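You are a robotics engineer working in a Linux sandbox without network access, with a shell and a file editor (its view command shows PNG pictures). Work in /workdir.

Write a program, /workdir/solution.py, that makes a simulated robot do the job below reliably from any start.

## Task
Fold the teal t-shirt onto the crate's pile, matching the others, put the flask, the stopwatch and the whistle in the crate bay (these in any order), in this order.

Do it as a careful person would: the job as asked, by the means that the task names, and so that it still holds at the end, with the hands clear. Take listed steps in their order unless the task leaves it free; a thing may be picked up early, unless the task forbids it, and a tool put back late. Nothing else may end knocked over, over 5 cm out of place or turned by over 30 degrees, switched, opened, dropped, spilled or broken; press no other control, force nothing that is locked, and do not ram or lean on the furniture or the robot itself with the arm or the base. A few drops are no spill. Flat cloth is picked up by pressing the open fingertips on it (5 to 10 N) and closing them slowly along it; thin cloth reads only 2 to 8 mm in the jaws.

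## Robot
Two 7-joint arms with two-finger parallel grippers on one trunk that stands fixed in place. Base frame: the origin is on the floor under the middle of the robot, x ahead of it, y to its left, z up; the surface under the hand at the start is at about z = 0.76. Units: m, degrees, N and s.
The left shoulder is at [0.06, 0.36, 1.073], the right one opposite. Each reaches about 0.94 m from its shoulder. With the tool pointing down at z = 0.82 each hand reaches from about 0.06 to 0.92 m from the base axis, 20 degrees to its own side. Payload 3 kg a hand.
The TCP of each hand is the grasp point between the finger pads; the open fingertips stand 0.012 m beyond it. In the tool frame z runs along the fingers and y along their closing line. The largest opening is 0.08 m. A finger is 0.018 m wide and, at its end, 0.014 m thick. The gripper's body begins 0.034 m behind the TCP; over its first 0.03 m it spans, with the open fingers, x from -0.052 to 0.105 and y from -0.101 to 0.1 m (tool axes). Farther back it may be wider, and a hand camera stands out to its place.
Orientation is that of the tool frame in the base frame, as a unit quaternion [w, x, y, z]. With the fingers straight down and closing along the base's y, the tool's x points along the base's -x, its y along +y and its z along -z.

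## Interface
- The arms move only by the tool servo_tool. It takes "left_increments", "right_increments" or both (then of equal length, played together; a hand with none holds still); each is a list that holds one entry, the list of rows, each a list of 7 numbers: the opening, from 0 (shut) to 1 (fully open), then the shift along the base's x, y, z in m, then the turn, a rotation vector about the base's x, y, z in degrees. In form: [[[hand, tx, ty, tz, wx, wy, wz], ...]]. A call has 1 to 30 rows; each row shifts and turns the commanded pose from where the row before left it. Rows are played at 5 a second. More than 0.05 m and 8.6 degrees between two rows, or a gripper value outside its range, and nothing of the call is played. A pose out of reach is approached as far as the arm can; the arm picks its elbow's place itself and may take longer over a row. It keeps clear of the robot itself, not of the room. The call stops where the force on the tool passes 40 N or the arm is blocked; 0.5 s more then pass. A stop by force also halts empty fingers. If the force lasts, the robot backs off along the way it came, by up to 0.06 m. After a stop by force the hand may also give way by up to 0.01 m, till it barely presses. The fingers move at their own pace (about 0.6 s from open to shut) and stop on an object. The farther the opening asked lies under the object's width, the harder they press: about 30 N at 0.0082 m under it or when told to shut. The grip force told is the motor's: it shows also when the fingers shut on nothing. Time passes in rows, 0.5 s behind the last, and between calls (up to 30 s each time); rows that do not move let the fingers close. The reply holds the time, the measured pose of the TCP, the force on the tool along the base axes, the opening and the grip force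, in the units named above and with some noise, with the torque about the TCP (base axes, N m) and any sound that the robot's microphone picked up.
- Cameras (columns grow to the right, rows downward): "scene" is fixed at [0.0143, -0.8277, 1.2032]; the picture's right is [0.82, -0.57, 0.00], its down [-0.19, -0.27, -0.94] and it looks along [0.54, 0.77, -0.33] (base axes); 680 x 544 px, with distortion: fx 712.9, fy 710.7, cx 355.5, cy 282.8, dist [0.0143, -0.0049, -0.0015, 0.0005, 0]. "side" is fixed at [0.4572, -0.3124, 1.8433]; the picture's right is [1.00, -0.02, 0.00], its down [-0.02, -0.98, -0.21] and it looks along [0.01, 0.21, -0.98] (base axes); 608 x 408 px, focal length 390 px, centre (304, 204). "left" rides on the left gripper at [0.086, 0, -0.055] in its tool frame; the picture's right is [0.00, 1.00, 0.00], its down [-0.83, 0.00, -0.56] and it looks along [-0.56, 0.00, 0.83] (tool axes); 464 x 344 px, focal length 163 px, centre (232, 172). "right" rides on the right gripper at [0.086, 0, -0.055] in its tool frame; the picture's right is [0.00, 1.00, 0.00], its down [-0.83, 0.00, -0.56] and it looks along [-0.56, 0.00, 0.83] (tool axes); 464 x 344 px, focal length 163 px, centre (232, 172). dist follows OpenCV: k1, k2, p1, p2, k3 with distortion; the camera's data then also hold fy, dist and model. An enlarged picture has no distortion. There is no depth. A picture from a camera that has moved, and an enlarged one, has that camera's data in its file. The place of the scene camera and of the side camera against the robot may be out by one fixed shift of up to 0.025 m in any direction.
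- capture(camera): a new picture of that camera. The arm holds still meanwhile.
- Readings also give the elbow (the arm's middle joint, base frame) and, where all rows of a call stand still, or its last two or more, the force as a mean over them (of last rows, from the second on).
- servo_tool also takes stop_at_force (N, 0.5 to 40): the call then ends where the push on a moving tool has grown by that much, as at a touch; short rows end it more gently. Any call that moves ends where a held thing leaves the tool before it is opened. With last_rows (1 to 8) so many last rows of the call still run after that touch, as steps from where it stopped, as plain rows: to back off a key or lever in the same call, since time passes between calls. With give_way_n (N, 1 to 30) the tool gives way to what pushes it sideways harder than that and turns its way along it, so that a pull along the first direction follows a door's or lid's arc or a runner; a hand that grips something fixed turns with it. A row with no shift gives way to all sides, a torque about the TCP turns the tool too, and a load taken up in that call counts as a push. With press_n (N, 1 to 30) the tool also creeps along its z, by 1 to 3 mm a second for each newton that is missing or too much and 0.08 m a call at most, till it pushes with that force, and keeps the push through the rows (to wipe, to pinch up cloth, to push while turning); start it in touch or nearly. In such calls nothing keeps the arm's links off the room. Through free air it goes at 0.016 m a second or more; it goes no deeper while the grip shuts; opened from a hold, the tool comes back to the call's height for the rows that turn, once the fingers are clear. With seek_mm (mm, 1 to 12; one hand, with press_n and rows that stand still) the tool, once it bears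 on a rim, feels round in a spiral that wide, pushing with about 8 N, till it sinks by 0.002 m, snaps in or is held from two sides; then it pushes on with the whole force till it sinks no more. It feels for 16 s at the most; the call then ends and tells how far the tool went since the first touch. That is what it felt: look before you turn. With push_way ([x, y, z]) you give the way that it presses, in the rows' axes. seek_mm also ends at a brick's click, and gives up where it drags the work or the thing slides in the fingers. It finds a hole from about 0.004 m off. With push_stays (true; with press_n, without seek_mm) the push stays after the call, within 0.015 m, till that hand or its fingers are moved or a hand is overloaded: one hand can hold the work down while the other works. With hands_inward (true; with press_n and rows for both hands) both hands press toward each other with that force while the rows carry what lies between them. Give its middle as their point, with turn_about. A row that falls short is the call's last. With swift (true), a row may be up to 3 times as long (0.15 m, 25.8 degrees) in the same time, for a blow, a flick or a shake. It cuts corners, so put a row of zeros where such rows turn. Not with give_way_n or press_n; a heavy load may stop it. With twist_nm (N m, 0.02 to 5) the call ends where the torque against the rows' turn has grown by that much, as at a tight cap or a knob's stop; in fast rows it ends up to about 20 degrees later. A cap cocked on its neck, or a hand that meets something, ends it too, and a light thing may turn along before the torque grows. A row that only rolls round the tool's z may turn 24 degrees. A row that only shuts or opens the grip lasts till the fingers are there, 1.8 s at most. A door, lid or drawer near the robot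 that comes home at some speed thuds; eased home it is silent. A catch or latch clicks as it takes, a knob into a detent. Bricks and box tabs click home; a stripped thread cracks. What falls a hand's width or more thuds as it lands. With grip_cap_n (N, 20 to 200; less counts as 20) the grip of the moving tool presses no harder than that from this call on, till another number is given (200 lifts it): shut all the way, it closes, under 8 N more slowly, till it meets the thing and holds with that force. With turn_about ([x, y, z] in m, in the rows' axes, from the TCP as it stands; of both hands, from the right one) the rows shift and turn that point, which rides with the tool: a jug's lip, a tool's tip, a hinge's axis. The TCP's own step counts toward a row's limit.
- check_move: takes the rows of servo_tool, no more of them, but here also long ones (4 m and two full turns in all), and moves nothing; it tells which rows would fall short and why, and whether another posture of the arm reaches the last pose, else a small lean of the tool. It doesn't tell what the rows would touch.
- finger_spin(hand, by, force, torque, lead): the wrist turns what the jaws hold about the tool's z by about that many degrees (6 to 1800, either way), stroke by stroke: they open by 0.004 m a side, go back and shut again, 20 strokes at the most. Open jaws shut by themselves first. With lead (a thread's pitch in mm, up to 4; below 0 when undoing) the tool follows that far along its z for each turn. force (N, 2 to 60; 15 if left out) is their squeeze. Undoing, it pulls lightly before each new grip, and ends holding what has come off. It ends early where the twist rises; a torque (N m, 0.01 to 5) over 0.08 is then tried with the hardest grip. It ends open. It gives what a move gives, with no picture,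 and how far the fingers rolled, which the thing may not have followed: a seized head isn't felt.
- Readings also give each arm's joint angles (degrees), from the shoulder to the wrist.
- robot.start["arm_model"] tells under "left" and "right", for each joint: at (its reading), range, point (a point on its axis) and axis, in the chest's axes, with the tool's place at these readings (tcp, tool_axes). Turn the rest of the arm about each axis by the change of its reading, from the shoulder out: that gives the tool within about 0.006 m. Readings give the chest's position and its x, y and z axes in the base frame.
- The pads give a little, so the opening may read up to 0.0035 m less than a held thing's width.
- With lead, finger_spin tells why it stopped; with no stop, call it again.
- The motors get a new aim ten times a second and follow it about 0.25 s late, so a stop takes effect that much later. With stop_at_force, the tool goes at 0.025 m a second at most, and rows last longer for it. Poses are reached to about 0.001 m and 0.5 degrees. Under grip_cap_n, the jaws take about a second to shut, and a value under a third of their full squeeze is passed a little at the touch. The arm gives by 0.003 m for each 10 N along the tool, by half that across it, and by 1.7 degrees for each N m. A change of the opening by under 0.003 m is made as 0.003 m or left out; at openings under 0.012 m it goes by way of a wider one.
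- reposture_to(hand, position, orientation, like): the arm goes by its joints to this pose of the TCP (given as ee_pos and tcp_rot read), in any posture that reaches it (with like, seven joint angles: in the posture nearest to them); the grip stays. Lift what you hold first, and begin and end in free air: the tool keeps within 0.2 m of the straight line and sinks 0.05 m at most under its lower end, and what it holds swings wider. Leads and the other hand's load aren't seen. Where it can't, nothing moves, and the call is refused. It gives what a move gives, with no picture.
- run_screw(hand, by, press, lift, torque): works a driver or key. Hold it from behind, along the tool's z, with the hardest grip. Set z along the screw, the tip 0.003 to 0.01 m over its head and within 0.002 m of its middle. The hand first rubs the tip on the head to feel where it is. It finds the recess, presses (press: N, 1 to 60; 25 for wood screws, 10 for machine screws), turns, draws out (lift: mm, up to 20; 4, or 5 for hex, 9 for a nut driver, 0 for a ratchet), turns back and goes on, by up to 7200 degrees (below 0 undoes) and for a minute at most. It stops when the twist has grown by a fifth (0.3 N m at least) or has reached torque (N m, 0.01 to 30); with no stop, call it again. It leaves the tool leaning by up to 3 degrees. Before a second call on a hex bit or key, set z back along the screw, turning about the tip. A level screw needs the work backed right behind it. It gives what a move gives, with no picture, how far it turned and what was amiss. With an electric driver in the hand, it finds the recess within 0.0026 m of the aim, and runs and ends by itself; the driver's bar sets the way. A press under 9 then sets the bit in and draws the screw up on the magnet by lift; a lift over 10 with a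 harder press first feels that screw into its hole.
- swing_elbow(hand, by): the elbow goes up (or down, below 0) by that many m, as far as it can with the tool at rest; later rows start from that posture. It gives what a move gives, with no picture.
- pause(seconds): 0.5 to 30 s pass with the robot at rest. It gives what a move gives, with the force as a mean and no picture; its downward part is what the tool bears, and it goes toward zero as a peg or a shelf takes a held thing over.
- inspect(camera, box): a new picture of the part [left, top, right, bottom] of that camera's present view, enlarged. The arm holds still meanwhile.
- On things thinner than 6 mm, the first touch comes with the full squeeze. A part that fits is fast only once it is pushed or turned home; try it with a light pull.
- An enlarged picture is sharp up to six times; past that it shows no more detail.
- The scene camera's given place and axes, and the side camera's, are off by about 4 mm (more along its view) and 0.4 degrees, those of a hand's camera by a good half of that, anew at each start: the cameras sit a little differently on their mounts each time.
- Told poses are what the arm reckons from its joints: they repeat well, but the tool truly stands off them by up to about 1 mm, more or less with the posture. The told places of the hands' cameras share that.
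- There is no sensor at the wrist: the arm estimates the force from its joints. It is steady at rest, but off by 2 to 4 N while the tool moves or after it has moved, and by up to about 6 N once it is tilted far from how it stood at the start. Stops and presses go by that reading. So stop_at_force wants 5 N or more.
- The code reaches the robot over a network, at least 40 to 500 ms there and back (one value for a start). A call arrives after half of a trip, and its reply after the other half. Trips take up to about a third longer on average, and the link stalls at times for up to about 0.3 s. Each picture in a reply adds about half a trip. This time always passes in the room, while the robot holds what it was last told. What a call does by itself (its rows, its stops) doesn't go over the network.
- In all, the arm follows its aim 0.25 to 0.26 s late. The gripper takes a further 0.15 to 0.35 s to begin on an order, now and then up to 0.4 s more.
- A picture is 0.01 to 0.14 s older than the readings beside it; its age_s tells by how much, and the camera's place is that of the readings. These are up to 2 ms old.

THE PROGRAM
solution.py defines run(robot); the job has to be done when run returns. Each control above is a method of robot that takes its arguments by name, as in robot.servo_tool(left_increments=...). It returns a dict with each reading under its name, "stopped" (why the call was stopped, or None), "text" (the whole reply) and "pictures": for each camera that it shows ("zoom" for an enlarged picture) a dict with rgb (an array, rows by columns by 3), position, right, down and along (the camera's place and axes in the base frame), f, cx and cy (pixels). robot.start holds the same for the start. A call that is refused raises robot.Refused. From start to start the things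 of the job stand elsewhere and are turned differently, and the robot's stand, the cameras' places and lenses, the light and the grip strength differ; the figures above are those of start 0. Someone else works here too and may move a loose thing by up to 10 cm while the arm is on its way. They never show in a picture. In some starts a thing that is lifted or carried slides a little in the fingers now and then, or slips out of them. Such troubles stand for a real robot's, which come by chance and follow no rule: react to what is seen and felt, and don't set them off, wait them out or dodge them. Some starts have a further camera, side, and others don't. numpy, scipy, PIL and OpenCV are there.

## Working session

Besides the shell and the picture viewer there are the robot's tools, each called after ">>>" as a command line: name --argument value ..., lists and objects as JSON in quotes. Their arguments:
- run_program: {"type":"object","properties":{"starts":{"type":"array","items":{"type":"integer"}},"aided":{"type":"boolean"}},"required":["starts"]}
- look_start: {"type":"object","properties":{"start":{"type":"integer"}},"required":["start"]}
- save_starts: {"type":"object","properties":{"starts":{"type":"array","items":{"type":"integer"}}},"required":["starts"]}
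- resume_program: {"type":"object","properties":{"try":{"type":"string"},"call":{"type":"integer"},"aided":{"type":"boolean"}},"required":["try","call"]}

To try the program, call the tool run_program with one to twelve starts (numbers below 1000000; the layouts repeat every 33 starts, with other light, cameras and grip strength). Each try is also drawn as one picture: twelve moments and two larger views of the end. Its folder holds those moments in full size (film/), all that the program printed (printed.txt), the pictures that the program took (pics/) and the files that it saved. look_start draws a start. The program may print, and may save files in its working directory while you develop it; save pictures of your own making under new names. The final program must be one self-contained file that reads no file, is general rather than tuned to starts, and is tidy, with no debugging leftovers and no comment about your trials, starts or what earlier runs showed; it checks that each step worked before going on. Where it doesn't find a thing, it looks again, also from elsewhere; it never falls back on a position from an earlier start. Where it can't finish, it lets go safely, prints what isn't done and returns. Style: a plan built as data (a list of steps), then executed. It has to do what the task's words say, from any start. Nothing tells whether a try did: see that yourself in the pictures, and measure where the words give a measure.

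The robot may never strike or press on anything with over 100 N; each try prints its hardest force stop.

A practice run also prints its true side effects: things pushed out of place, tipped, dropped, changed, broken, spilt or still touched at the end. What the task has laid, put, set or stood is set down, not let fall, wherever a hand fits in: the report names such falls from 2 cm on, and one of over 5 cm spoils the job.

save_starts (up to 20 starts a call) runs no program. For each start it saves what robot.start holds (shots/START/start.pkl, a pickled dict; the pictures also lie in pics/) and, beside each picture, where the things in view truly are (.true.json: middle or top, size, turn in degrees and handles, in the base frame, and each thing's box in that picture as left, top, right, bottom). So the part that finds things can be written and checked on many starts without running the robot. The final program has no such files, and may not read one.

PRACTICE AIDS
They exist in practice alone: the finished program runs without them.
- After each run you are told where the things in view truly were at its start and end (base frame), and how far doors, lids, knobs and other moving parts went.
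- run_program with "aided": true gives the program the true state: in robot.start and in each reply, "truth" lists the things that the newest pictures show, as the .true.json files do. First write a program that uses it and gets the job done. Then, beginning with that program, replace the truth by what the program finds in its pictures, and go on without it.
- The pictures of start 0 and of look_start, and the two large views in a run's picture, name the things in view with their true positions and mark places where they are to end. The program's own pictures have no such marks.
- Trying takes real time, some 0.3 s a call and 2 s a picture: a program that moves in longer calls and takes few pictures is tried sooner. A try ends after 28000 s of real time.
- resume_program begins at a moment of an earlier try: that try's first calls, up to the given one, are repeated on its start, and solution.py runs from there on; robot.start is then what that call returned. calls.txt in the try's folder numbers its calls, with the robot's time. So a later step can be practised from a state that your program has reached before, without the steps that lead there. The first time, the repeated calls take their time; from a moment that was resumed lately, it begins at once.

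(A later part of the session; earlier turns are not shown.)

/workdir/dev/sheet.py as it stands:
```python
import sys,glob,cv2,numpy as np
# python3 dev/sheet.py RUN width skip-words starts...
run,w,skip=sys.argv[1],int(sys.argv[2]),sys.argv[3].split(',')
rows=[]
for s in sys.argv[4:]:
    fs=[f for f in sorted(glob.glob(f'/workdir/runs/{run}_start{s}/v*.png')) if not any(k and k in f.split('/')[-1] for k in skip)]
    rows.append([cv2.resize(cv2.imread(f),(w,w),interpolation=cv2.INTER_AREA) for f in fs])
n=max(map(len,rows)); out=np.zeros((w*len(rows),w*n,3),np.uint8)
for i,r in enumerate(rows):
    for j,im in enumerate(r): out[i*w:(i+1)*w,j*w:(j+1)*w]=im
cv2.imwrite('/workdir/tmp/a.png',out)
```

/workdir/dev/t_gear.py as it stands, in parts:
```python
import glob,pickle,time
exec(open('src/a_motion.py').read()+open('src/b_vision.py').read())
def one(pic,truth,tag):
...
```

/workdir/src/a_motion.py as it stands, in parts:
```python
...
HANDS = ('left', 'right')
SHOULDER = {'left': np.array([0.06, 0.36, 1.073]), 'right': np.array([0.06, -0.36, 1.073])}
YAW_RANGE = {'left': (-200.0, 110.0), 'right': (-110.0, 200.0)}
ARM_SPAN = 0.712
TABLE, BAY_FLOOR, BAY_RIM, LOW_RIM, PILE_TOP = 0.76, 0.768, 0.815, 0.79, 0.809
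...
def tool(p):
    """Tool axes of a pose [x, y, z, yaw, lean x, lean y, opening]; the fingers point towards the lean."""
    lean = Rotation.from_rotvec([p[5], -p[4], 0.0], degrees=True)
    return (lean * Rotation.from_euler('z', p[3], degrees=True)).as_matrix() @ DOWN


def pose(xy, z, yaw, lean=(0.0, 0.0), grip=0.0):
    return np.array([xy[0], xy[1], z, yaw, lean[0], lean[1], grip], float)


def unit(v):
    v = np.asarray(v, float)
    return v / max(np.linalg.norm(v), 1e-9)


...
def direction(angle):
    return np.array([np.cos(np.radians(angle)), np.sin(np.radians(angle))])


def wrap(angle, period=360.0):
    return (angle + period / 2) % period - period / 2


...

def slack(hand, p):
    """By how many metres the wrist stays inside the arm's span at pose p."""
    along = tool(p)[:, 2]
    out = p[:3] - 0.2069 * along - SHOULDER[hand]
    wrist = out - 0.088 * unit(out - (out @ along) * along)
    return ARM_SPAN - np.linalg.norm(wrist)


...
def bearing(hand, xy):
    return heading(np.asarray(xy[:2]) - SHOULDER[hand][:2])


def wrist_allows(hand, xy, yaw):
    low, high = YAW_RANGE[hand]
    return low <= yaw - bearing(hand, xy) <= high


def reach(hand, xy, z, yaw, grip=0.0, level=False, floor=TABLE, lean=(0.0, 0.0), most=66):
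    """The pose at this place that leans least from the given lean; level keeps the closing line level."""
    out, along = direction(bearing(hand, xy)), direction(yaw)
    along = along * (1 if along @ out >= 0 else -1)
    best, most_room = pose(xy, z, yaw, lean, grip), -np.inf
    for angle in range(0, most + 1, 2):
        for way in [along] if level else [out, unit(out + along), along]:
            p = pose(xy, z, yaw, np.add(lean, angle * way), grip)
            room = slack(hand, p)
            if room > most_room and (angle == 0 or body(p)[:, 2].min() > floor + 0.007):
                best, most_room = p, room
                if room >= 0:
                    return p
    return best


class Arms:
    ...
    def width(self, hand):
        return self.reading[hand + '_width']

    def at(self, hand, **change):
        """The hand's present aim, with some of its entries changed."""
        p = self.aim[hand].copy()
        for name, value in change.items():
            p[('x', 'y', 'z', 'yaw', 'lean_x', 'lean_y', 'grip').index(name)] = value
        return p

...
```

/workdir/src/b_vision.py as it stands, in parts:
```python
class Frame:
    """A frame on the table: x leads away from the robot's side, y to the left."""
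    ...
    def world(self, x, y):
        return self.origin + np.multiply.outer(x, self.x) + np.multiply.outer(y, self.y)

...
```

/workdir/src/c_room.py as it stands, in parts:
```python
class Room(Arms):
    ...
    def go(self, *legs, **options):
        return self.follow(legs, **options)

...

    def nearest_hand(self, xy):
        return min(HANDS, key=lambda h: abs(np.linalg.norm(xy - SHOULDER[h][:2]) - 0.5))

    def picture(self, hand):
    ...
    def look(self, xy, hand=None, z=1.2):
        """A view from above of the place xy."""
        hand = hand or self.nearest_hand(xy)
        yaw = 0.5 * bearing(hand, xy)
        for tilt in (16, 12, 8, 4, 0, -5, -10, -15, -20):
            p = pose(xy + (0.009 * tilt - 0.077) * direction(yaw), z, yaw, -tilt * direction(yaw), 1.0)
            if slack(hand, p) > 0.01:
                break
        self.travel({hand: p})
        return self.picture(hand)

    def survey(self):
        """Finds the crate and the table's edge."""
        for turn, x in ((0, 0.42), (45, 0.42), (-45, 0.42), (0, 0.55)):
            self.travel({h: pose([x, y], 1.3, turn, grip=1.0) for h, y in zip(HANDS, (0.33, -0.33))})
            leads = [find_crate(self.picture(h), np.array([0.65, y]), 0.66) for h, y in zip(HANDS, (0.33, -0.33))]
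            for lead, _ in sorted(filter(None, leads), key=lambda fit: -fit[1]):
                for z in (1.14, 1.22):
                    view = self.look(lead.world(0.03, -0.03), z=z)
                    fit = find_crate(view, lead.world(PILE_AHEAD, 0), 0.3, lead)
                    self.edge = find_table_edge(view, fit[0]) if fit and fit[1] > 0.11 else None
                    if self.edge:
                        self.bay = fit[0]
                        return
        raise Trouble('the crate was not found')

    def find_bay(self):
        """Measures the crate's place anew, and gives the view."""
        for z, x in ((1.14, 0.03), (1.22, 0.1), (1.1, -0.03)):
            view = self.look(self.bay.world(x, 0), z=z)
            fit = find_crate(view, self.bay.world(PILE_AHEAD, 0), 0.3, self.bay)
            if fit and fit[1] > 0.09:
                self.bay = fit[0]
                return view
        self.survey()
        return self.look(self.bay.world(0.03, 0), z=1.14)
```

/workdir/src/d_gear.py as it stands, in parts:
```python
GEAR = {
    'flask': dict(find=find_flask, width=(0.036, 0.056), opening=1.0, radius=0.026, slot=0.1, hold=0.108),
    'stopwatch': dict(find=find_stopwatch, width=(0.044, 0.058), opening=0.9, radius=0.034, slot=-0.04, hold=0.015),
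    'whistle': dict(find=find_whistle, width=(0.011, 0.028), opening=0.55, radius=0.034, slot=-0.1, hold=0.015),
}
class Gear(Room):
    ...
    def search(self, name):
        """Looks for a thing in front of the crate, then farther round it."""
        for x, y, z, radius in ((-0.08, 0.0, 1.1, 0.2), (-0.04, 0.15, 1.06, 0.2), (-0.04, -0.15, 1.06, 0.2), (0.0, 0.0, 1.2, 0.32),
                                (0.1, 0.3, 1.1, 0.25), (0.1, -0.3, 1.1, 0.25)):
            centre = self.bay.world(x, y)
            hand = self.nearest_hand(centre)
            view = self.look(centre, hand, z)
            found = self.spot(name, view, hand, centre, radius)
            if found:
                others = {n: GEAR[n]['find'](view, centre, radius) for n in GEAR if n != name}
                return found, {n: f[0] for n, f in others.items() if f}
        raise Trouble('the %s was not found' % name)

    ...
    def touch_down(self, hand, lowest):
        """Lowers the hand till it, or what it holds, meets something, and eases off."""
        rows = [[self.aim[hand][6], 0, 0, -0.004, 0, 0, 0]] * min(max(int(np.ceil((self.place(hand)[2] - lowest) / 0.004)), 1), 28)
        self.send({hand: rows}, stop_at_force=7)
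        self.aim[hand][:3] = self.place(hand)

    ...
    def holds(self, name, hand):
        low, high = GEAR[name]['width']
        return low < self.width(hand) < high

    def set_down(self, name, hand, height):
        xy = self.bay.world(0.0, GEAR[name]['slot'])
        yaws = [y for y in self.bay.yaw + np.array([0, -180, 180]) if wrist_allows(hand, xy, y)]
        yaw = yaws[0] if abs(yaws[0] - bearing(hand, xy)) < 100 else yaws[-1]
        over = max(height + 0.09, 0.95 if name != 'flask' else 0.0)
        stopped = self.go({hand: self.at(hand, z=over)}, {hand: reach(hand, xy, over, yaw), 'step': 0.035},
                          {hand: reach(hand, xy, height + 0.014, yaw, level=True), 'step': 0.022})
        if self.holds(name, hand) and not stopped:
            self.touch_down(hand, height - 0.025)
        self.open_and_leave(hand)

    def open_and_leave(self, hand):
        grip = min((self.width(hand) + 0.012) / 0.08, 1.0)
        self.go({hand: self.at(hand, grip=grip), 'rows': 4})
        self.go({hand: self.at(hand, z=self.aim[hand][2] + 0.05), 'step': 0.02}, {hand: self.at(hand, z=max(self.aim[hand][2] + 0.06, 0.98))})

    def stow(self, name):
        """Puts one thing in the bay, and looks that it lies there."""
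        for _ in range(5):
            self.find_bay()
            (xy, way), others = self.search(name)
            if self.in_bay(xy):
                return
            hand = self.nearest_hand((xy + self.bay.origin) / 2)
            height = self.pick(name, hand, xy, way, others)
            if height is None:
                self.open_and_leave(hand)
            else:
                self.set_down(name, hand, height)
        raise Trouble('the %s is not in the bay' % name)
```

>>> run_program --starts '[1,2,5,6,27,29]'

```text
start 1: the program ran to its end; ended at 82 s after 69 calls; force stops 1, the hardest at 40 N; side effects: whistle was let fall 2 cm into its place; picture: runs/012_start1/film.png
truly, at the start (base frame, m): teal t-shirt middle [0.706, -0.35, 0.79], its own corners (two of the hem, then the upper outer ends) [[0.628, -0.329, 0.762], [0.694, -0.379, 0.765], [0.693, -0.435, 0.761], [0.651, -0.26, 0.761]], the middle of its top edge [0.805, -0.375, 0.769], 18% lying open; flask middle [0.623, 0.324, 0.836], turned -101.0 degrees; crate bay top [0.736, 0.26, 0.768], turned -90.0 degrees; stopwatch middle [0.62, 0.234, 0.778], turned -93.0 degrees; whistle middle [0.611, 0.145, 0.778], turned -81.0 degrees; gear board middle [0.618, 0.231, 0.764], turned -93.0 degrees; table box right latch middle [0.79, 0.671, 0.879], turned to 148.0 degrees (shut 0.0, open 150.0); squad crate middle [0.88, 0.26, 0.787], turned -90.0 degrees
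truly, at the end (base frame, m): teal t-shirt middle [0.706, -0.35, 0.79], its own corners (two of the hem, then the upper outer ends) [[0.628, -0.329, 0.762], [0.694, -0.379, 0.765], [0.693, -0.435, 0.761], [0.651, -0.26, 0.761]], the middle of its top edge [0.805, -0.375, 0.769], 18% lying open; flask middle [0.729, 0.352, 0.835], turned -131.0 degrees; crate bay top [0.736, 0.254, 0.768], turned -89.0 degrees; stopwatch middle [0.739, 0.206, 0.777], turned -116.0 degrees; whistle middle [0.751, 0.157, 0.777], turned -161.0 degrees; gear board middle [0.618, 0.231, 0.764], turned -93.0 degrees; squad crate middle [0.88, 0.255, 0.787], turned -89.0 degrees; folded teal t-shirt middle [0.932, 0.261, 0.799], turned -89.0 degrees; folded teal t-shirt middle [0.929, 0.257, 0.778], turned -90.0 degrees
truly, parts that move: table box right latch turns from 0 (shut) to 150 (open) degrees: 148 at the start, 148 to 148 on the way, 148 at the end

start 2: the program ran to its end; ended at 107 s after 71 calls; force stops 0; side effects: none; picture: runs/012_start2/film.png
truly, at the start (base frame, m): teal t-shirt middle [0.787, 0.192, 0.79], its own corners (two of the hem, then the upper outer ends) [[0.711, 0.167, 0.762], [0.793, 0.161, 0.765], [0.824, 0.113, 0.761], [0.692, 0.236, 0.761]], the middle of its top edge [0.884, 0.225, 0.769], 18% lying open; flask middle [0.269, 0.607, 0.836], turned -57.0 degrees; crate bay top [0.407, 0.634, 0.768], turned -45.0 degrees; stopwatch middle [0.329, 0.539, 0.778], turned -49.0 degrees; whistle middle [0.385, 0.47, 0.778], turned -37.0 degrees; table box right latch middle [0.131, 0.891, 0.879], turned to 148.0 degrees (shut 0.0, open 150.0); storage box middle [0.034, 1.035, 0.84], turned -56.0 degrees
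truly, at the end (base frame, m): teal t-shirt middle [0.787, 0.192, 0.79], its own corners (two of the hem, then the upper outer ends) [[0.711, 0.167, 0.762], [0.793, 0.161, 0.765], [0.824, 0.113, 0.761], [0.692, 0.236, 0.761]], the middle of its top edge [0.884, 0.225, 0.769], 18% lying open; flask middle [0.337, 0.701, 0.835], turned -101.0 degrees; crate bay top [0.411, 0.628, 0.768], turned -44.0 degrees; stopwatch middle [0.438, 0.603, 0.777], turned -86.0 degrees; whistle middle [0.482, 0.568, 0.777], turned -109.0 degrees; gear board middle [0.33, 0.536, 0.764], turned -49.0 degrees; squad crate middle [0.512, 0.731, 0.787], turned -44.0 degrees; folded teal t-shirt middle [0.545, 0.772, 0.799], turned -44.0 degrees; folded teal t-shirt middle [0.546, 0.768, 0.778], turned -45.0 degrees
truly, parts that move: table box right latch turns from 0 (shut) to 150 (open) degrees: 148 at the start, 148 to 148 on the way, 148 at the end

start 5: the program ran to its end; ended at 82 s after 69 calls; force stops 0; side effects: none; picture: runs/012_start5/film.png
truly, at the start (base frame, m): teal t-shirt middle [0.294, -0.697, 0.79], its own corners (two of the hem, then the upper outer ends) [[0.245, -0.633, 0.762], [0.267, -0.712, 0.765], [0.231, -0.757, 0.761], [0.306, -0.593, 0.761]], the middle of its top edge [0.356, -0.778, 0.769], 18% lying open; flask middle [0.687, -0.12, 0.836], turned -145.0 degrees; crate bay top [0.704, -0.266, 0.768], turned -135.0 degrees; stopwatch middle [0.622, -0.183, 0.778], turned -137.0 degrees; whistle middle [0.555, -0.241, 0.778], turned -125.0 degrees
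truly, at the end (base frame, m): teal t-shirt middle [0.294, -0.697, 0.79], its own corners (two of the hem, then the upper outer ends) [[0.245, -0.633, 0.762], [0.267, -0.712, 0.765], [0.231, -0.757, 0.761], [0.306, -0.593, 0.761]], the middle of its top edge [0.356, -0.778, 0.769], 18% lying open; flask middle [0.767, -0.191, 0.835], turned 170.0 degrees; crate bay top [0.7, -0.269, 0.768], turned -134.0 degrees; stopwatch middle [0.674, -0.297, 0.777], turned -176.0 degrees; whistle middle [0.641, -0.34, 0.777], turned 147.0 degrees; gear board middle [0.619, -0.184, 0.764], turned -137.0 degrees; squad crate middle [0.803, -0.37, 0.787], turned -134.0 degrees; folded teal t-shirt middle [0.843, -0.403, 0.799], turned -134.0 degrees; folded teal t-shirt middle [0.839, -0.404, 0.778], turned -135.0 degrees; table box right latch middle [1.021, -0.021, 0.879], turned to 148.0 degrees (shut 0.0, open 150.0)
truly, parts that move: table box right latch turns from 0 (shut) to 150 (open) degrees: 148 at the start, 148 to 148 on the way, 148 at the end

start 6: the program ran to its end; ended at 105 s after 76 calls; force stops 0; side effects: none; picture: runs/012_start6/film.png
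truly, at the start (base frame, m): teal t-shirt middle [0.566, -0.286, 0.79], its own corners (two of the hem, then the upper outer ends) [[0.487, -0.274, 0.762], [0.558, -0.316, 0.765], [0.563, -0.373, 0.761], [0.502, -0.203, 0.761]], the middle of its top edge [0.667, -0.301, 0.769], 18% lying open; flask middle [0.467, 0.251, 0.836], turned 83.0 degrees; crate bay top [0.586, 0.31, 0.768], turned -90.0 degrees; stopwatch middle [0.464, 0.341, 0.778], turned 91.0 degrees; whistle middle [0.466, 0.43, 0.778], turned 103.0 degrees; gear board middle [0.465, 0.344, 0.764], turned 91.0 degrees; table box right latch middle [0.577, 0.712, 0.879], turned to 148.0 degrees (shut 0.0, open 150.0); squad crate middle [0.73, 0.31, 0.787], turned -90.0 degrees
truly, at the end (base frame, m): teal t-shirt middle [0.566, -0.286, 0.79], its own corners (two of the hem, then the upper outer ends) [[0.487, -0.274, 0.762], [0.558, -0.316, 0.765], [0.563, -0.373, 0.761], [0.502, -0.203, 0.761]], the middle of its top edge [0.667, -0.301, 0.769], 18% lying open; flask middle [0.583, 0.406, 0.835], turned 39.0 degrees; crate bay top [0.585, 0.303, 0.768], turned -89.0 degrees; stopwatch middle [0.583, 0.269, 0.777], turned 57.0 degrees; whistle middle [0.577, 0.205, 0.777], turned 19.0 degrees; squad crate middle [0.729, 0.305, 0.787], turned -89.0 degrees; folded teal t-shirt middle [0.782, 0.31, 0.799], turned -89.0 degrees; folded teal t-shirt middle [0.779, 0.307, 0.778], turned -90.0 degrees; gear board middle [0.465, 0.344, 0.764], turned 91.0 degrees
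truly, parts that move: table box right latch turns from 0 (shut) to 150 (open) degrees: 148 at the start, 148 to 148 on the way, 148 at the end

start 27: the program ran to its end; ended at 200 s after 102 calls; force stops 0; side effects: none; picture: runs/012_start27/film.png
truly, at the start (base frame, m): teal t-shirt middle [0.315, -0.65, 0.79], its own corners (two of the hem, then the upper outer ends) [[0.237, -0.631, 0.762], [0.304, -0.679, 0.765], [0.304, -0.736, 0.761], [0.259, -0.562, 0.761]], the middle of its top edge [0.415, -0.674, 0.769], 18% lying open; flask middle [0.261, 0.092, 0.836], turned -99.0 degrees; crate bay top [0.386, 0.01, 0.768], turned -90.0 degrees; stopwatch middle [0.261, 0.002, 0.778], turned -91.0 degrees; whistle middle [0.256, -0.087, 0.778], turned -79.0 degrees; folded teal t-shirt middle [0.582, 0.014, 0.799], turned -89.0 degrees; squad crate middle [0.53, 0.01, 0.787], turned -90.0 degrees; folded teal t-shirt middle [0.58, 0.011, 0.778], turned -91.0 degrees; gear board middle [0.26, -0.001, 0.764], turned -91.0 degrees; kitchen scale tare button middle [0.494, -0.865, 0.779], slid to -0.0 (shut 0.0, open 0.002); kitchen scale middle [0.58, -0.81, 0.769], turned -90.0 degrees
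truly, at the end (base frame, m): teal t-shirt middle [0.315, -0.65, 0.79], its own corners (two of the hem, then the upper outer ends) [[0.237, -0.631, 0.762], [0.304, -0.679, 0.765], [0.304, -0.736, 0.761], [0.259, -0.562, 0.761]], the middle of its top edge [0.415, -0.674, 0.769], 18% lying open; flask middle [0.38, 0.099, 0.835], turned -143.0 degrees; crate bay top [0.385, 0.0, 0.768], turned -89.0 degrees; stopwatch middle [0.388, -0.041, 0.777], turned -127.0 degrees; whistle middle [0.374, -0.1, 0.777], turned 17.0 degrees; squad crate middle [0.529, 0.003, 0.787], turned -89.0 degrees; folded teal t-shirt middle [0.582, 0.009, 0.799], turned -88.0 degrees; gear board middle [0.26, -0.001, 0.764], turned -91.0 degrees; folded teal t-shirt middle [0.579, 0.006, 0.778], turned -90.0 degrees
truly, parts that move: kitchen scale tare button slides from 0 (shut) to 2 (open) mm: -0 at the start, -0 to -0 on the way, -0 at the end; table box right latch turns from 0 (shut) to 150 (open) degrees: 148 at the start, 148 to 148 on the way, 148 at the end; table box left latch turns from 0 (shut) to 150 (open) degrees: 148 at the start, 148 to 148 on the way, 148 at the end

start 29: the program ran to its end; ended at 188 s after 90 calls; force stops 0; side effects: none; picture: runs/012_start29/film.png
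truly, at the start (base frame, m): teal t-shirt middle [0.375, -0.438, 0.79], its own corners (two of the hem, then the upper outer ends) [[0.299, -0.411, 0.762], [0.361, -0.466, 0.765], [0.356, -0.522, 0.761], [0.328, -0.344, 0.761]], the middle of its top edge [0.472, -0.471, 0.769], 18% lying open; flask middle [0.32, 0.311, 0.836], turned -98.0 degrees; crate bay top [0.436, 0.26, 0.768], turned -90.0 degrees; stopwatch middle [0.321, 0.221, 0.778], turned -90.0 degrees; whistle middle [0.317, 0.131, 0.778], turned -78.0 degrees; folded teal t-shirt middle [0.632, 0.264, 0.799], turned -89.0 degrees; squad crate middle [0.58, 0.26, 0.787], turned -90.0 degrees; folded teal t-shirt middle [0.63, 0.261, 0.778], turned -91.0 degrees; table box right latch middle [0.48, 0.652, 0.879], turned to 148.0 degrees (shut 0.0, open 150.0); gear board middle [0.32, 0.218, 0.764], turned -90.0 degrees
truly, at the end (base frame, m): teal t-shirt middle [0.375, -0.438, 0.79], its own corners (two of the hem, then the upper outer ends) [[0.299, -0.411, 0.762], [0.361, -0.466, 0.765], [0.356, -0.522, 0.761], [0.328, -0.344, 0.761]], the middle of its top edge [0.472, -0.471, 0.769], 18% lying open; flask middle [0.433, 0.353, 0.835], turned -143.0 degrees; crate bay top [0.435, 0.254, 0.768], turned -89.0 degrees; stopwatch middle [0.44, 0.213, 0.777], turned -88.0 degrees; whistle middle [0.449, 0.161, 0.777], turned -162.0 degrees; table box right latch middle [0.48, 0.652, 0.879], turned to 148.0 degrees (shut 0.0, open 150.0); gear board middle [0.32, 0.218, 0.764], turned -90.0 degrees; squad crate middle [0.579, 0.255, 0.787], turned -89.0 degrees; folded teal t-shirt middle [0.631, 0.26, 0.799], turned -89.0 degrees; folded teal t-shirt middle [0.629, 0.257, 0.778], turned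 -90.0 degrees
truly, parts that move: table box right latch turns from 0 (shut) to 150 (open) degrees: 148 at the start, 148 to 148 on the way, 148 at the end
```

```bash
cd /workdir; cut -c1-200 runs/012_start1/log.txt | sed -n '1,200p' | grep -v "^ *[0-9]* *[0-9.]* bay\|> find_bay" | tail -75; grep -h "untwist\|STOPPED" runs/012_*/log.txt | cut -c1-220 | head -40
```

```text
    0   0.0 > survey
    3   2.0     7  l [0.421, 0.33, 1.299] w0.0800 f[0.7, -1.4, -0.7] j3 3 r [0.421, -0.33, 1.3] w0.0800 f[0.4, 1.1, 0.1] j3 -3
    9   5.4     8  l [0.727, 0.228, 1.142] w0.0800 f[-0.2, -0.6, -1.0] j3 8 r [0.4, -0.499, 1.15] w0.0800 f[0.9, 0.6, 0.6] j3 -19
   12   5.4 untwist right [1.3, -37.2, -19.0, 140.0, -11.7, 75.9, -11.1] -> [-24.3, -34.9, 1.6, 140.3, 1.0, 74.6, -23.3] dur 1.5 None
   14   5.4 > stow flask
   17   9.0     1  l [0.725, 0.257, 1.139] w0.0800 f[-1.1, -0.5, 0.3] j3 8
   19   9.0 > search flask
   21  10.5     2  l [0.72, 0.248, 1.1] w0.0800 f[-0.9, -0.1, -1.3] j3 8
   24  10.5 spot flask ([0.621, 0.323], None)
   24  10.5 > pick flask left [0.621, 0.323] None
   27  12.6     6  l [0.621, 0.323, 0.977] w0.0800 f[-0.8, 0.8, 1.5] j3 2
   30  12.6 spot flask ([0.625, 0.324], None)
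   31  14.7     6  l [0.625, 0.324, 0.877] w0.0800 f[-0.2, -0.2, -0.3] j3 2
   35  16.7     4  l [0.626, 0.324, 0.877] w0.0475 f[-0.6, -0.6, 0.6] j3 2
   38  18.1     4  l [0.624, 0.324, 0.966] w0.0475 f[-0.8, -0.4, -2.7] j3 2
   38  18.1 picked 0.877
   38  18.1 > set_down flask left 0.877
   41  20.5     9  l [0.734, 0.355, 0.892] w0.0475 f[0.2, -1.7, -1.8] j3 3
   44  22.3     10 stopped in row 6 (left hand): the force on the tool changed by as much as was asked; the commanded pose now lies on the row's line, as far along as the tool got l [0.734, 0.356, 0.8
   47  23.7     4  l [0.734, 0.355, 0.877] w0.0595 f[-0.4, -0.8, -0.8] j3 3
   48  25.4     5  l [0.734, 0.356, 0.98] w0.0595 f[-1.3, -0.1, -0.6] j3 4
   50  26.8     4  l [0.723, 0.258, 1.139] w0.0800 f[-1.2, -1.0, -0.4] j3 7
   51  26.8 > search flask
   52  28.2     2  l [0.723, 0.252, 1.101] w0.0800 f[-0.8, -0.6, 0.9] j3 7
   54  28.2 spot flask ([0.73, 0.355], None)
   54  28.2 > stow stopwatch
   56  29.7     2  l [0.725, 0.261, 1.14] w0.0800 f[0.3, -2.0, 0.1] j3 7
   58  29.7 > search stopwatch
   59  31.2     2  l [0.724, 0.247, 1.098] w0.0800 f[-0.6, 0.7, 0.0] j3 7
   61  31.2 spot stopwatch ([0.614, 0.23], 8)
   61  31.2 > pick stopwatch left [0.614, 0.23] 7.531
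   63  33.9     9  l [0.613, 0.23, 0.884] w0.0800 f[-1.5, -0.2, 0.8] j3 3
   66  33.9 spot stopwatch ([0.617, 0.235], 9)
   67  36.0     6  l [0.617, 0.235, 0.796] w0.0720 f[-0.8, -0.8, 2.0] j3 4
   69  37.7     7 stopped in row 6 (left hand): the force on the tool changed by as much as was asked; the commanded pose now lies on the row's line, as far along as the tool got l [0.618, 0.234, 0.78
   70  38.5     1  l [0.617, 0.235, 0.783] w0.0720 f[-0.7, -0.8, -0.3] j3 4
   74  40.7     4  l [0.618, 0.234, 0.783] w0.0500 f[-1.1, 0.8, -0.5] j3 4
   77  42.0     4  l [0.617, 0.235, 0.872] w0.0500 f[-0.3, -0.6, 0.1] j3 5
   77  42.0 picked 0.7828
   77  42.0 > set_down stopwatch left 0.783
   82  45.4     13  l [0.737, 0.214, 0.797] w0.0500 f[-1.2, -0.8, -1.2] j3 6
   84  47.2     10 stopped in row 6 (left hand): the force on the tool changed by as much as was asked; the commanded pose now lies on the row's line, as far along as the tool got l [0.738, 0.213, 0.7
   87  48.8     4  l [0.737, 0.214, 0.782] w0.0620 f[-0.6, -1.3, 0.4] j3 5
   90  50.8     7  l [0.737, 0.213, 0.98] w0.0620 f[-0.8, -0.4, -1.3] j3 7
   91  52.2     4  l [0.726, 0.257, 1.14] w0.0800 f[0.5, -0.6, -0.5] j3 7
   92  52.2 > search stopwatch
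   94  54.3     2  l [0.723, 0.251, 1.1] w0.0800 f[-0.4, -0.1, 0.1] j3 7
   95  54.3 spot stopwatch ([0.735, 0.209], -20)
   95  54.3 > stow whistle
   96  55.6     2  l [0.725, 0.261, 1.14] w0.0800 f[-0.9, 0.7, -0.9] j3 7
   98  55.6 > search whistle
   99  57.2     2  l [0.723, 0.249, 1.101] w0.0800 f[-0.1, 0.1, 0.0] j3 7
  101  57.2 spot whistle ([0.613, 0.129], 83)
  101  57.2 > pick whistle left [0.613, 0.129] 83.164
  105  61.1     14  l [0.613, 0.128, 0.884] w0.0800 f[-0.4, -0.2, -0.2] j3 0
  107  61.1 spot whistle ([0.615, 0.135], 83)
  108  63.1     6  l [0.616, 0.135, 0.796] w0.0440 f[-0.4, -1.1, 0.3] j3 -0
  111  64.8     7 stopped in row 6 (left hand): the force on the tool changed by as much as was asked; the commanded pose now lies on the row's line, as far along as the tool got l [0.616, 0.135, 0.78
  113  65.6     1  l [0.616, 0.135, 0.783] w0.0440 f[0.0, -1.1, -1.5] j3 -0
  115  67.5     4  l [0.615, 0.135, 0.783] w0.0198 f[-0.5, 0.0, -1.1] j3 -1
  119  69.6     4  l [0.616, 0.135, 0.872] w0.0198 f[-0.8, -0.2, 0.8] j3 -1
  119  69.6 picked 0.7831
  119  69.6 > set_down whistle left 0.783
  134  74.4     20 stopped in row 20 (left hand): the force on the tool passed its limit at 40 N (the readings are from after the stop); the commanded pose is now the measured one l [0.74, 0.155, 0.80
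  134  74.4 STOPPED stopped in row 20 (left hand): the force on the tool passed its limit at 40 N (the readings are from after the stop); the commanded pose is now the measured one {'left': [0.194, 0.
  141  77.0     4  l [0.74, 0.156, 0.803] w0.0315 f[0.4, 0.7, 0.2] j3 7
  146  78.8     6  l [0.739, 0.155, 0.979] w0.0318 f[-1.0, -1.3, 0.4] j3 8
  149  80.2     4  l [0.726, 0.258, 1.14] w0.0800 f[-1.4, 0.2, -0.5] j3 7
  150  80.2 > search whistle
  153  81.6     2  l [0.722, 0.246, 1.1] w0.0800 f[0.4, -0.4, 0.7] j3 8
  156  81.6 spot whistle ([0.742, 0.151], -7)
   12   5.4 untwist right [1.3, -37.2, -19.0, 140.0, -11.7, 75.9, -11.1] -> [-24.3, -34.9, 1.6, 140.3, 1.0, 74.6, -23.3] dur 1.5 None
  134  74.4 STOPPED stopped in row 20 (left hand): the force on the tool passed its limit at 40 N (the readings are from after the stop); the commanded pose is now the measured one {'left': [0.194, 0.086, 0.088], 'right'
    9   3.5 untwist left [-69.1, -52.8, 39.0, 113.5, 31.6, 109.1, -31.5] -> [-14.1, -33.4, 12.4, 116.1, 6.6, 96.8, -2.9] dur 2.6 None
   20  10.3 untwist right [10.0, -39.2, -25.9, 139.6, -16.1, 77.2, -7.3] -> [-19.0, -34.6, -2.8, 140.0, -1.6, 74.8, -21.3] dur 1.8 None
    7   2.9 untwist right [-24.1, -35.0, 18.7, 115.9, 10.6, 97.5, -7.0] -> [4.3, -32.2, 0.2, 116.2, 0.1, 96.1, 4.6] dur 1.8 None
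   19   8.1 untwist left [21.9, -44.0, -29.7, 141.1, -20.3, 79.5, 3.4] -> [-10.2, -37.5, -4.9, 141.9, -3.0, 75.4, -13.5] dur 1.9 None
   22   8.1 untwist right [18.9, 9.2, 22.1, 95.0, 1.9, 91.5, 19.5] -> [33.6, 8.7, 6.0, 95.0, 4.1, 91.7, 17.7] dur 1.6 None
   33  16.2 untwist left [13.8, 11.8, 29.3, 92.7, 0.3, 91.8, 21.2] -> [38.4, 10.4, 1.8, 92.8, 5.0, 92.0, 17.5] dur 1.8 None
   36  16.2 untwist right [11.8, -39.7, -26.9, 139.6, -17.3, 77.5, -5.7] -> [-26.0, -35.1, 3.2, 140.4, 1.8, 74.3, -24.0] dur 2.8 None
   44  25.4 untwist left [14.7, -41.6, -24.3, 141.5, -16.2, 77.7, -0.6] -> [-20.5, -37.5, 3.4, 142.1, 2.3, 75.1, -18.5] dur 2.8 None
   47  25.4 untwist right [-4.7, -1.0, 54.3, 112.8, 6.9, 82.8, 20.1] -> [16.8, -0.6, 32.8, 112.7, 6.5, 82.8, 20.3] dur 2.5 None
   54  33.3 untwist right [24.6, -2.1, 41.2, 135.5, 1.8, 46.3, 19.1] -> [41.7, -1.8, 24.1, 135.6, 1.0, 46.2, 19.7] dur 2.9 None
   86  55.5 untwist left [4.6, 13.7, 40.5, 92.1, -2.6, 92.3, 23.5] -> [38.6, 11.0, 2.2, 91.9, 4.4, 92.5, 18.0] dur 2.9 None
   88  55.5 untwist right [9.0, -39.0, -25.1, 139.9, -15.8, 77.0, -7.5] -> [-25.1, -34.8, 2.1, 140.4, 1.4, 74.6, -23.9] dur 1.9 None
   96  64.9 untwist left [14.0, -41.4, -24.0, 141.4, -15.9, 77.7, -0.8] -> [-20.0, -37.5, 2.8, 142.0, 1.9, 75.2, -18.2] dur 2.7 None
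  100  64.9 untwist right [-3.7, -1.0, 53.3, 112.7, 6.6, 82.9, 19.9] -> [19.2, -0.7, 30.6, 112.7, 6.2, 82.9, 20.3] dur 3.3 None
  109  75.8 untwist left [5.2, 13.2, 39.7, 92.4, -2.2, 91.9, 23.3] -> [38.5, 10.7, 2.3, 92.2, 4.5, 92.1, 18.3] dur 2.9 None
  119  83.3 untwist left [14.1, -41.1, -23.9, 141.3, -15.7, 78.0, -1.0] -> [-19.9, -37.1, 2.9, 141.7, 1.8, 75.5, -18.1] dur 2.7 None
  122  83.3 untwist right [19.5, -0.5, 30.6, 112.6, 6.3, 82.9, 20.6] -> [19.5, -0.5, 30.6, 112.6, 6.2, 82.9, 20.6] dur 2.6 None
  201 114.2 untwist left [4.8, 12.8, 39.8, 93.0, -2.1, 91.6, 22.8] -> [39.3, 10.2, 1.2, 92.8, 4.5, 92.1, 17.9] dur 3.0 None
  218 121.8 untwist left [14.4, -41.5, -24.1, 141.6, -15.9, 77.5, -0.9] -> [-20.7, -37.4, 3.5, 142.2, 2.5, 75.0, -18.9] dur 2.7 None
  222 121.8 untwist right [17.2, -0.9, 32.5, 112.9, 6.2, 82.8, 19.9] -> [17.2, -0.9, 32.5, 112.9, 6.2, 82.8, 20.0] dur 2.7 None
  239 132.1 untwist left [4.7, 14.0, 40.7, 91.8, -2.9, 92.3, 23.5] -> [38.0, 11.4, 2.8, 91.4, 4.1, 92.9, 18.1] dur 2.9 None
  255 139.7 untwist left [13.9, -41.2, -23.9, 141.3, -15.3, 77.7, -1.4] -> [-19.7, -37.2, 2.5, 141.8, 2.1, 75.5, -18.4] dur 2.7 None
  258 139.7 untwist right [17.8, -1.4, 31.8, 113.4, 6.5, 82.2, 20.0] -> [47.3, -1.3, 2.5, 113.6, 6.0, 82.2, 20.4] dur 1.9 None
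  275 149.8 untwist right [19.5, -42.5, -32.6, 139.2, -21.7, 79.4, -1.4] -> [-29.4, -35.0, 5.9, 140.2, 3.6, 74.9, -25.2] dur 2.4 None
  330 173.4 untwist left [16.1, 12.3, 27.4, 91.8, 0.2, 92.3, 21.2] -> [35.9, 11.3, 5.1, 91.6, 4.2, 92.5, 18.3] dur 1.8 None
  357 182.8 untwist left [15.5, -41.4, -24.8, 141.1, -16.5, 78.4, -0.1] -> [-20.5, -37.2, 3.6, 141.8, 2.2, 75.6, -18.5] dur 2.8 None
  364 182.8 untwist right [16.4, 35.6, 53.2, 82.7, -18.6, 88.3, 39.4] -> [47.9, 25.6, 10.0, 82.9, 2.5, 86.3, 26.2] dur 3.0 None
  380 194.3 untwist left [23.3, 36.4, 45.9, 77.3, -15.9, 89.5, 37.9] -> [50.4, 28.8, 7.2, 77.7, 3.9, 88.0, 26.1] dur 2.1 None
  387 194.3 untwist right [13.6, -40.1, -28.4, 139.4, -18.2, 78.0, -5.1] -> [-25.0, -34.6, 2.3, 140.0, 1.5, 74.9, -23.6] dur 2.9 None
   14   7.6 untwist right [5.4, -38.1, -22.3, 139.8, -13.9, 76.5, -9.2] -> [-25.5, -34.9, 2.4, 140.3, 1.6, 74.5, -24.2] dur 2.0 None
   35  19.7 untwist left [-12.7, -53.3, 28.1, 173.9, 26.5, 58.6, 36.1] -> [-14.5, -54.0, 30.3, 173.7, 28.5, 59.3, 34.5] dur 1.2 None
   66  40.2 untwist left [-81.8, -33.4, 77.7, 107.5, 27.7, 97.2, -18.6] -> [-19.0, -3.2, 30.6, 109.2, 2.8, 89.5, 3.6] dur 3.1 None
   80  48.6 untwist right [28.1, 39.3, 53.7, 71.6, -25.2, 89.2, 46.1] -> [55.8, 29.1, 10.5, 72.6, -0.8, 85.8, 33.5] dur 2.4 None
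   91  57.3 untwist right [18.4, -41.8, -31.9, 139.0, -20.7, 78.9, -2.4] -> [-28.9, -34.8, 5.4, 140.0, 3.4, 74.7, -25.3] dur 3.3 None
  102  66.3 untwist right [27.4, 40.0, 55.0, 71.5, -25.9, 89.3, 46.2] -> [55.5, 29.1, 10.8, 72.5, -0.7, 85.4, 33.2] dur 2.5 None
  112  75.4 untwist right [18.1, -42.1, -31.9, 139.3, -21.0, 78.8, -2.6] -> [-29.3, -35.1, 5.5, 140.4, 3.4, 74.3, -25.9] dur 2.5 None
  180 101.7 untwist left [-73.8, -19.4, 77.3, 108.7, 16.8, 92.3, -9.0] -> [-6.6, -3.2, 18.7, 109.5, 2.1, 89.3, 4.1] dur 3.2 None
  196 109.9 untwist right [27.7, 40.4, 55.2, 70.9, -26.3, 90.0, 46.7] -> [55.7, 29.3, 10.7, 72.1, -0.6, 86.0, 33.6] dur 2.3 None
```

```bash
cd /workdir; for s in 1 2 5 6 27 29; do echo $s $(grep " bay \[" runs/012_start$s/log.txt | sed 's/.*bay //' | tr '\n' ' ' | cut -c1-230); done; grep -h " spot\|> pick\|> search" runs/012_start27/log.txt | cut -c12-100 | head -50;  python3 dev/sheet.py 012 200 zzz 1 27
```

```text
1 [0.735, 0.255] 0.5 edge [-0.187, 0.002] 0.0 [0.734, 0.255] 0.5 [0.736, 0.258] -0.5 [0.736, 0.254] 0.5 [0.736, 0.257] 0.0 [0.737, 0.255] 0.5 [0.735, 0.252] 0.5
2 [0.405, 0.637] 44.5 edge [-0.185, -0.002] 45.0 [0.405, 0.637] 44.5 [0.406, 0.634] 45.5 [0.405, 0.638] 44.5 [0.405, 0.638] 44.5 [0.406, 0.634] 45.5 [0.41, 0.632] 45.5
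5 [0.706, -0.263] -44.879 edge [-0.183, -0.0] -44.879 [0.706, -0.261] -45.0 [0.705, -0.264] -44.5 [0.708, -0.262] -45.5 [0.706, -0.262] -45.0 [0.705, -0.263] -44.5 [0.703, -0.265] -45.0
6 [0.583, 0.312] 0.0 edge [-0.184, -0.0] 0.0 [0.585, 0.311] 0.409 [0.584, 0.311] 0.409 [0.585, 0.311] 0.5 [0.585, 0.311] 0.5 [0.585, 0.311] 0.5 [0.584, 0.305] 1.0
27 [0.386, 0.009] 0.0 edge [-0.184, -0.0] 0.0 [0.385, 0.005] 0.5 [0.385, 0.004] 0.5 [0.385, 0.007] 0.0 [0.386, 0.004] 0.5 [0.386, 0.004] 0.5 [0.383, -0.006] 1.5
29 [0.437, 0.258] 0.5 edge [-0.185, 0.003] -0.5 [0.438, 0.258] 0.5 [0.437, 0.257] 0.5 [0.437, 0.258] 0.5 [0.437, 0.258] 0.5 [0.437, 0.257] 0.5 [0.436, 0.251] 1.0
 > search flask
 spot flask ([0.262, 0.093], None)
 > pick flask right [0.262, 0.093] None
 spot flask ([0.264, 0.093], None)
 > search flask
 spot flask ([0.382, 0.106], None)
 > search stopwatch
 spot stopwatch ([0.259, 0.002], 7)
 > pick stopwatch right [0.259, 0.002] 7.287
 spot stopwatch ([0.257, 0.002], 7)
 > search stopwatch
 spot stopwatch ([0.385, -0.031], -35)
 > search whistle
 spot whistle ([0.26, -0.099], 84)
 > pick whistle left [0.26, -0.099] 84.02
 spot whistle ([0.257, -0.1], 85)
 > search whistle
 spot whistle None
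 spot whistle None
 spot whistle ([0.384, -0.099], 179)
```

View /workdir/runs/012_start27/film.png

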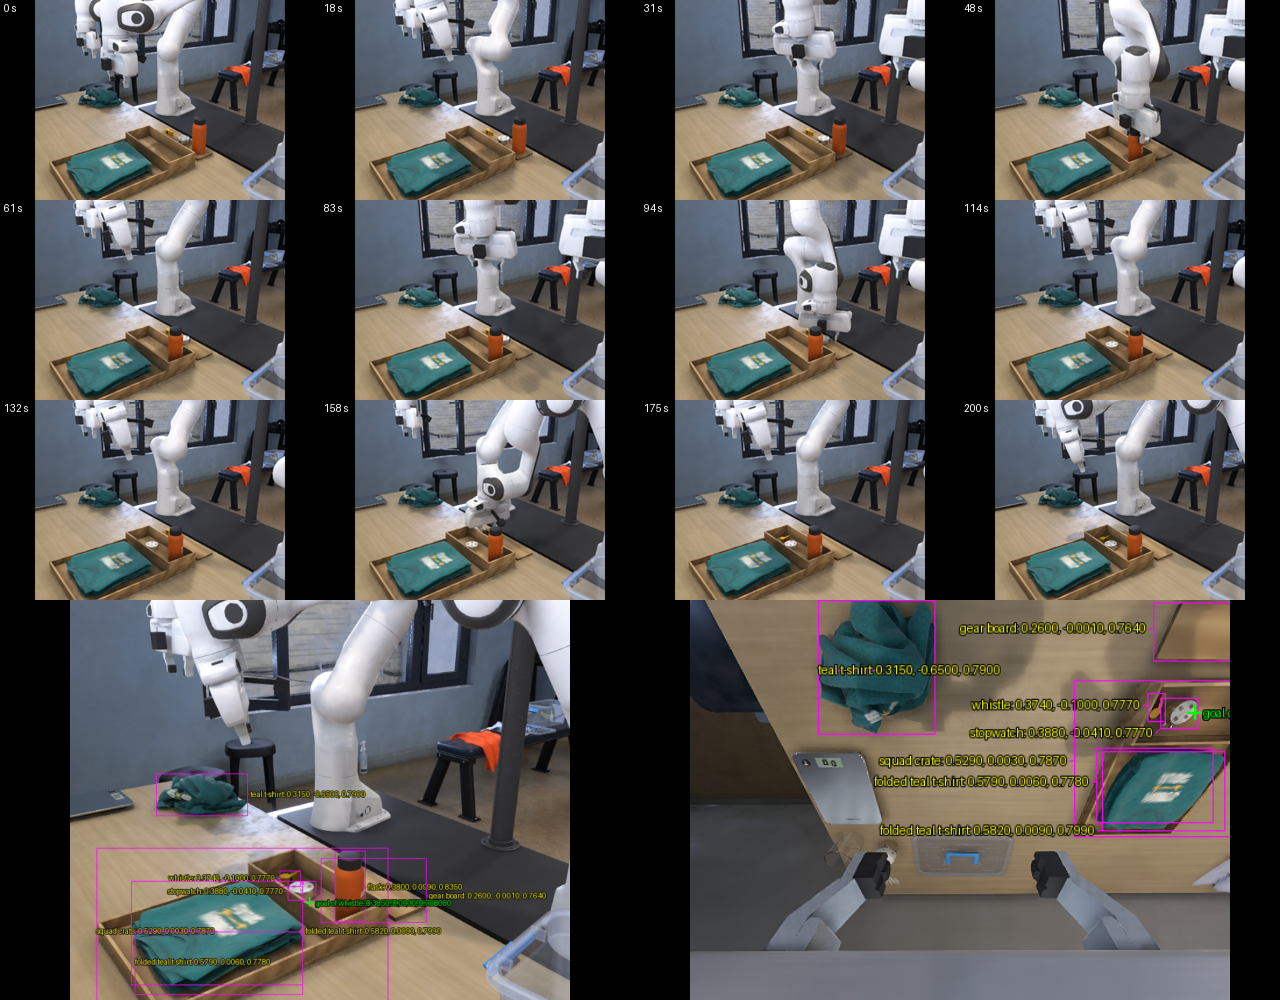

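```bash
cd /workdir; python3 - <<'EOF'
s=open('src/a_motion.py').read()
s=s.replace("ARM_SPAN = 0.712","ARM_FOLDED, ARM_SPAN = 0.225, 0.712")
s=s.replace('''def slack(hand, p):
    """By how many metres the wrist stays inside the arm's span at pose p."""
    along = tool(p)[:, 2]
    out = p[:3] - 0.2069 * along - SHOULDER[hand]
    wrist = out - 0.088 * unit(out - (out @ along) * along)
    return ARM_SPAN - np.linalg.norm(wrist)
''','''def stretch(hand, p):
    """Distance from the shoulder to the wrist at pose p."""
    along = tool(p)[:, 2]
    out = p[:3] - 0.2069 * along - SHOULDER[hand]
    return np.linalg.norm(out - 0.088 * unit(out - (out @ along) * along))


def slack(hand, p):
    """By how many metres the wrist stays inside the arm's range at pose p."""
    length = stretch(hand, p)
    return min(ARM_SPAN - length, length - ARM_FOLDED)
''')
s=s.replace('''    out, along = direction(bearing(hand, xy)), direction(yaw)
    along = along * (1 if along @ out >= 0 else -1)
    best, most_room = pose(xy, z, yaw, lean, grip), -np.inf
''','''    best, most_room = pose(xy, z, yaw, lean, grip), -np.inf
    out, along = direction(bearing(hand, xy)) * (1 if stretch(hand, best) > ARM_FOLDED else -1), direction(yaw)
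    along = along * (1 if along @ out >= 0 else -1)
''')
open('src/a_motion.py','w').write(s)
s=open('src/c_room.py').read()
s=s.replace('''    def nearest_hand(self, xy):
        return min(HANDS, key=lambda h: abs(np.linalg.norm(xy - SHOULDER[h][:2]) - 0.5))
''','''    def best_hand(self, *places):
        """The hand that works most easily at all these places."""
        def ease(hand):
            return min(0.06, *(slack(hand, pose(xy, 0.88, 0.0)) for xy in places)) - 0.01 * np.linalg.norm(places[-1] - SHOULDER[hand][:2])
        return max(HANDS, key=ease)
''').replace("self.nearest_hand(xy)","self.best_hand(xy)")
s=s.replace("for tilt in (16, 12, 8, 4, 0, -5, -10, -15, -20):","for tilt in (16, 12, 22, 8, 28, 4, 0, -5, -10, -15, -20, -28):")
s=s.replace('''        """Measures the crate's place anew, and gives the view."""''','''        """Measures the crate's place anew."""''')
s=s.replace('''                self.bay = fit[0]
                return view
        self.survey()
        return self.look(self.bay.world(0.03, 0), z=1.14)
''','''                if np.linalg.norm(fit[0].origin - self.bay.origin) > 0.006 or abs(wrap(fit[0].yaw - self.bay.yaw)) > 1.5:
                    self.bay = fit[0]
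                return
        self.survey()
''')
open('src/c_room.py','w').write(s)
s=open('src/d_gear.py').read()
s=s.replace("slot=-0.04,","slot=-0.033,").replace("slot=-0.1,","slot=-0.089,")
s=s.replace("hand = self.nearest_hand(centre)","hand = self.best_hand(centre, self.bay.origin)")
s=s.replace("hand = self.nearest_hand((xy + self.bay.origin) / 2)","hand = self.best_hand(xy, self.bay.world(0.0, GEAR[name]['slot']), self.bay.origin)")
a=s.index("    def set_down"); b=s.index("    def stow")
s=s[:a]+'''    def set_down(self, name, hand, height):
        """Lowers the thing in its slot; if it meets something on the way down, tries a little aside."""
        slot, floor = GEAR[name]['slot'], BAY_FLOOR + GEAR[name]['hold']
        xy = self.bay.world(0.0, slot)
        yaws = [y for y in self.bay.yaw + np.array([0, -180, 180]) if wrist_allows(hand, xy, y)]
        yaw = yaws[0] if abs(yaws[0] - bearing(hand, xy)) < 100 else yaws[-1]
        over = max(height + 0.09, 0.95)
        self.go({hand: self.at(hand, z=over)}, {hand: reach(hand, xy, over, yaw), 'step': 0.035})
        for x, y in ((0.0, 0.0), (0.0, -0.006), (-0.01, 0.005), (0.01, -0.004), (0.0, -0.012)):
            if not self.holds(name, hand):
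                break
            xy = self.bay.world(x, slot + y * np.sign(slot if name != 'stopwatch' else 1))
            self.go({hand: self.at(hand, z=max(self.aim[hand][2], floor + 0.06))}, {hand: reach(hand, xy, floor + 0.06, yaw, level=True), 'step': 0.025})
            self.touch_down(hand, floor - 0.02)
            if self.aim[hand][2] < floor + (0.02 if name == 'flask' else 0.009):
                break
        self.open_and_leave(hand)

    def open_and_leave(self, hand):
        grip = min((self.width(hand) + 0.008) / 0.08, 1.0)
        self.go({hand: self.at(hand, grip=grip), 'rows': 4})
        self.go({hand: self.at(hand, z=self.aim[hand][2] + 0.05), 'step': 0.02}, {hand: self.at(hand, z=max(self.aim[hand][2] + 0.06, 0.98))})

'''+s[b:]
open('src/d_gear.py','w').write(s)
EOF
cat > dev/reachtab.py <<'EOF'
exec(open('src/a_motion.py').read()+open('src/b_vision.py').read())
L={0:(.636,.21,0),1:(.736,.26,0),2:(.407,.634,45),3:(.736,.31,0),4:(.586,.31,0),5:(.704,-.266,-45),7:(.536,.06,0),8:(.536,.26,0),9:(.487,.21,0),10:(.687,.22,0),11:(.436,.16,0),12:(.636,.66,0),14:(.387,.11,0),15:(.636,.16,0),16:(.686,.26,0),20:(.436,.06,0),23:(.586,.21,0),24:(.686,.41,0),25:(.74,-.3,-45),26:(.636,.26,0),27:(.386,.01,0),28:(.436,-.14,0),29:(.436,.26,0)}
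def lim(h,F,y,yaws,z=0.775,most=66):
    for x in np.arange(0.3,-0.2,-0.01):
        if any(slack(h,reach(h,F.world(x,y),z,F.yaw+w,level=True,most=most))>=0 for w in yaws): return round(x,2)
for k,(x,y,a) in L.items():
    F=Frame((x,y),a); out=[]
    for cy in (-0.39,-0.45):
        out.append([lim('left',F,cy+0.085,[-90]),lim('left',F,cy+0.085,range(-90,-19,10)),lim('left',F,cy+0.085,range(-90,-19,10),most=46),lim('right',F,cy-0.085,range(90,19,-10)),lim('right',F,cy+0.17,range(-30,61,15))])
    print(k,(x,y,a),*[' '.join('%5s'%v for v in o)+' |' for o in out])
EOF
python3 dev/reachtab.py
```

```text
0 (0.636, 0.21, 0)  0.11  0.15  0.15  0.27   0.2 |  0.07   0.1   0.1  0.27  0.23 |
1 (0.736, 0.26, 0)  0.04  0.07  0.07  0.16  0.08 |  0.01  0.04  0.04  0.17  0.11 |
2 (0.407, 0.634, 45)  0.29   0.3   0.3  -0.1 -0.13 |  0.27   0.3   0.3 -0.11 -0.11 |
3 (0.736, 0.31, 0)  0.06   0.1   0.1  0.15  0.05 |  0.03  0.07  0.07  0.16  0.08 |
4 (0.586, 0.31, 0)  0.21  0.25  0.25   0.3   0.2 |  0.18  0.22  0.22   0.3  0.23 |
5 (0.704, -0.266, -45) -0.14  -0.1  -0.1   0.3   0.3 | -0.16 -0.12 -0.12   0.3   0.3 |
7 (0.536, 0.06, 0)   0.1  0.13  0.13   0.3   0.3 |  0.04  0.06  0.06   0.3   0.3 |
8 (0.536, 0.26, 0)  0.24  0.27  0.27   0.3  0.28 |  0.21  0.24  0.24   0.3   0.3 |
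9 (0.487, 0.21, 0)  0.26  0.29  0.29   0.3   0.3 |  0.22  0.25  0.25   0.3   0.3 |
10 (0.687, 0.22, 0)  0.07   0.1   0.1  0.22  0.15 |  0.03  0.06  0.06  0.22  0.17 |
11 (0.436, 0.16, 0)  0.28   0.3   0.3   0.3   0.3 |  0.24  0.26  0.26   0.3   0.3 |
12 (0.636, 0.66, 0)  0.21  0.27  0.27  0.08  None |  0.21  0.27  0.27  0.13 -0.15 |
14 (0.387, 0.11, 0)  0.29   0.3   0.3   0.3   0.3 |  0.24  0.27  0.27   0.3   0.3 |
15 (0.636, 0.16, 0)  0.08  0.11  0.11  0.27  0.22 |  0.04  0.06  0.06  0.27  0.24 |
16 (0.686, 0.26, 0)  0.09  0.12  0.12  0.21  0.13 |  0.06  0.09  0.09  0.22  0.16 |
20 (0.436, 0.06, 0)   0.2  0.23  0.23   0.3   0.3 |  0.14  0.16  0.16   0.3   0.3 |
23 (0.586, 0.21, 0)  0.16   0.2   0.2   0.3  0.25 |  0.12  0.15  0.15   0.3  0.28 |
24 (0.686, 0.41, 0)  0.14  0.19  0.19  0.17  0.03 |  0.12  0.17  0.17  0.19  0.07 |
25 (0.74, -0.3, -45) -0.19 -0.15 -0.15   0.3   0.3 |  None -0.17 -0.17   0.3   0.3 |
26 (0.636, 0.26, 0)  0.14  0.17  0.17  0.26  0.18 |  0.11  0.14  0.14  0.27  0.21 |
27 (0.386, 0.01, 0)   0.2  0.22  0.22   0.3   0.3 |  0.12  0.14  0.14   0.3   0.3 |
28 (0.436, -0.14, 0)  -0.1 -0.09 -0.09   0.3   0.3 |  None  None  None   0.3   0.3 |
29 (0.436, 0.26, 0)   0.3   0.3   0.3   0.3   0.3 |   0.3   0.3   0.3   0.3   0.3 |
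```

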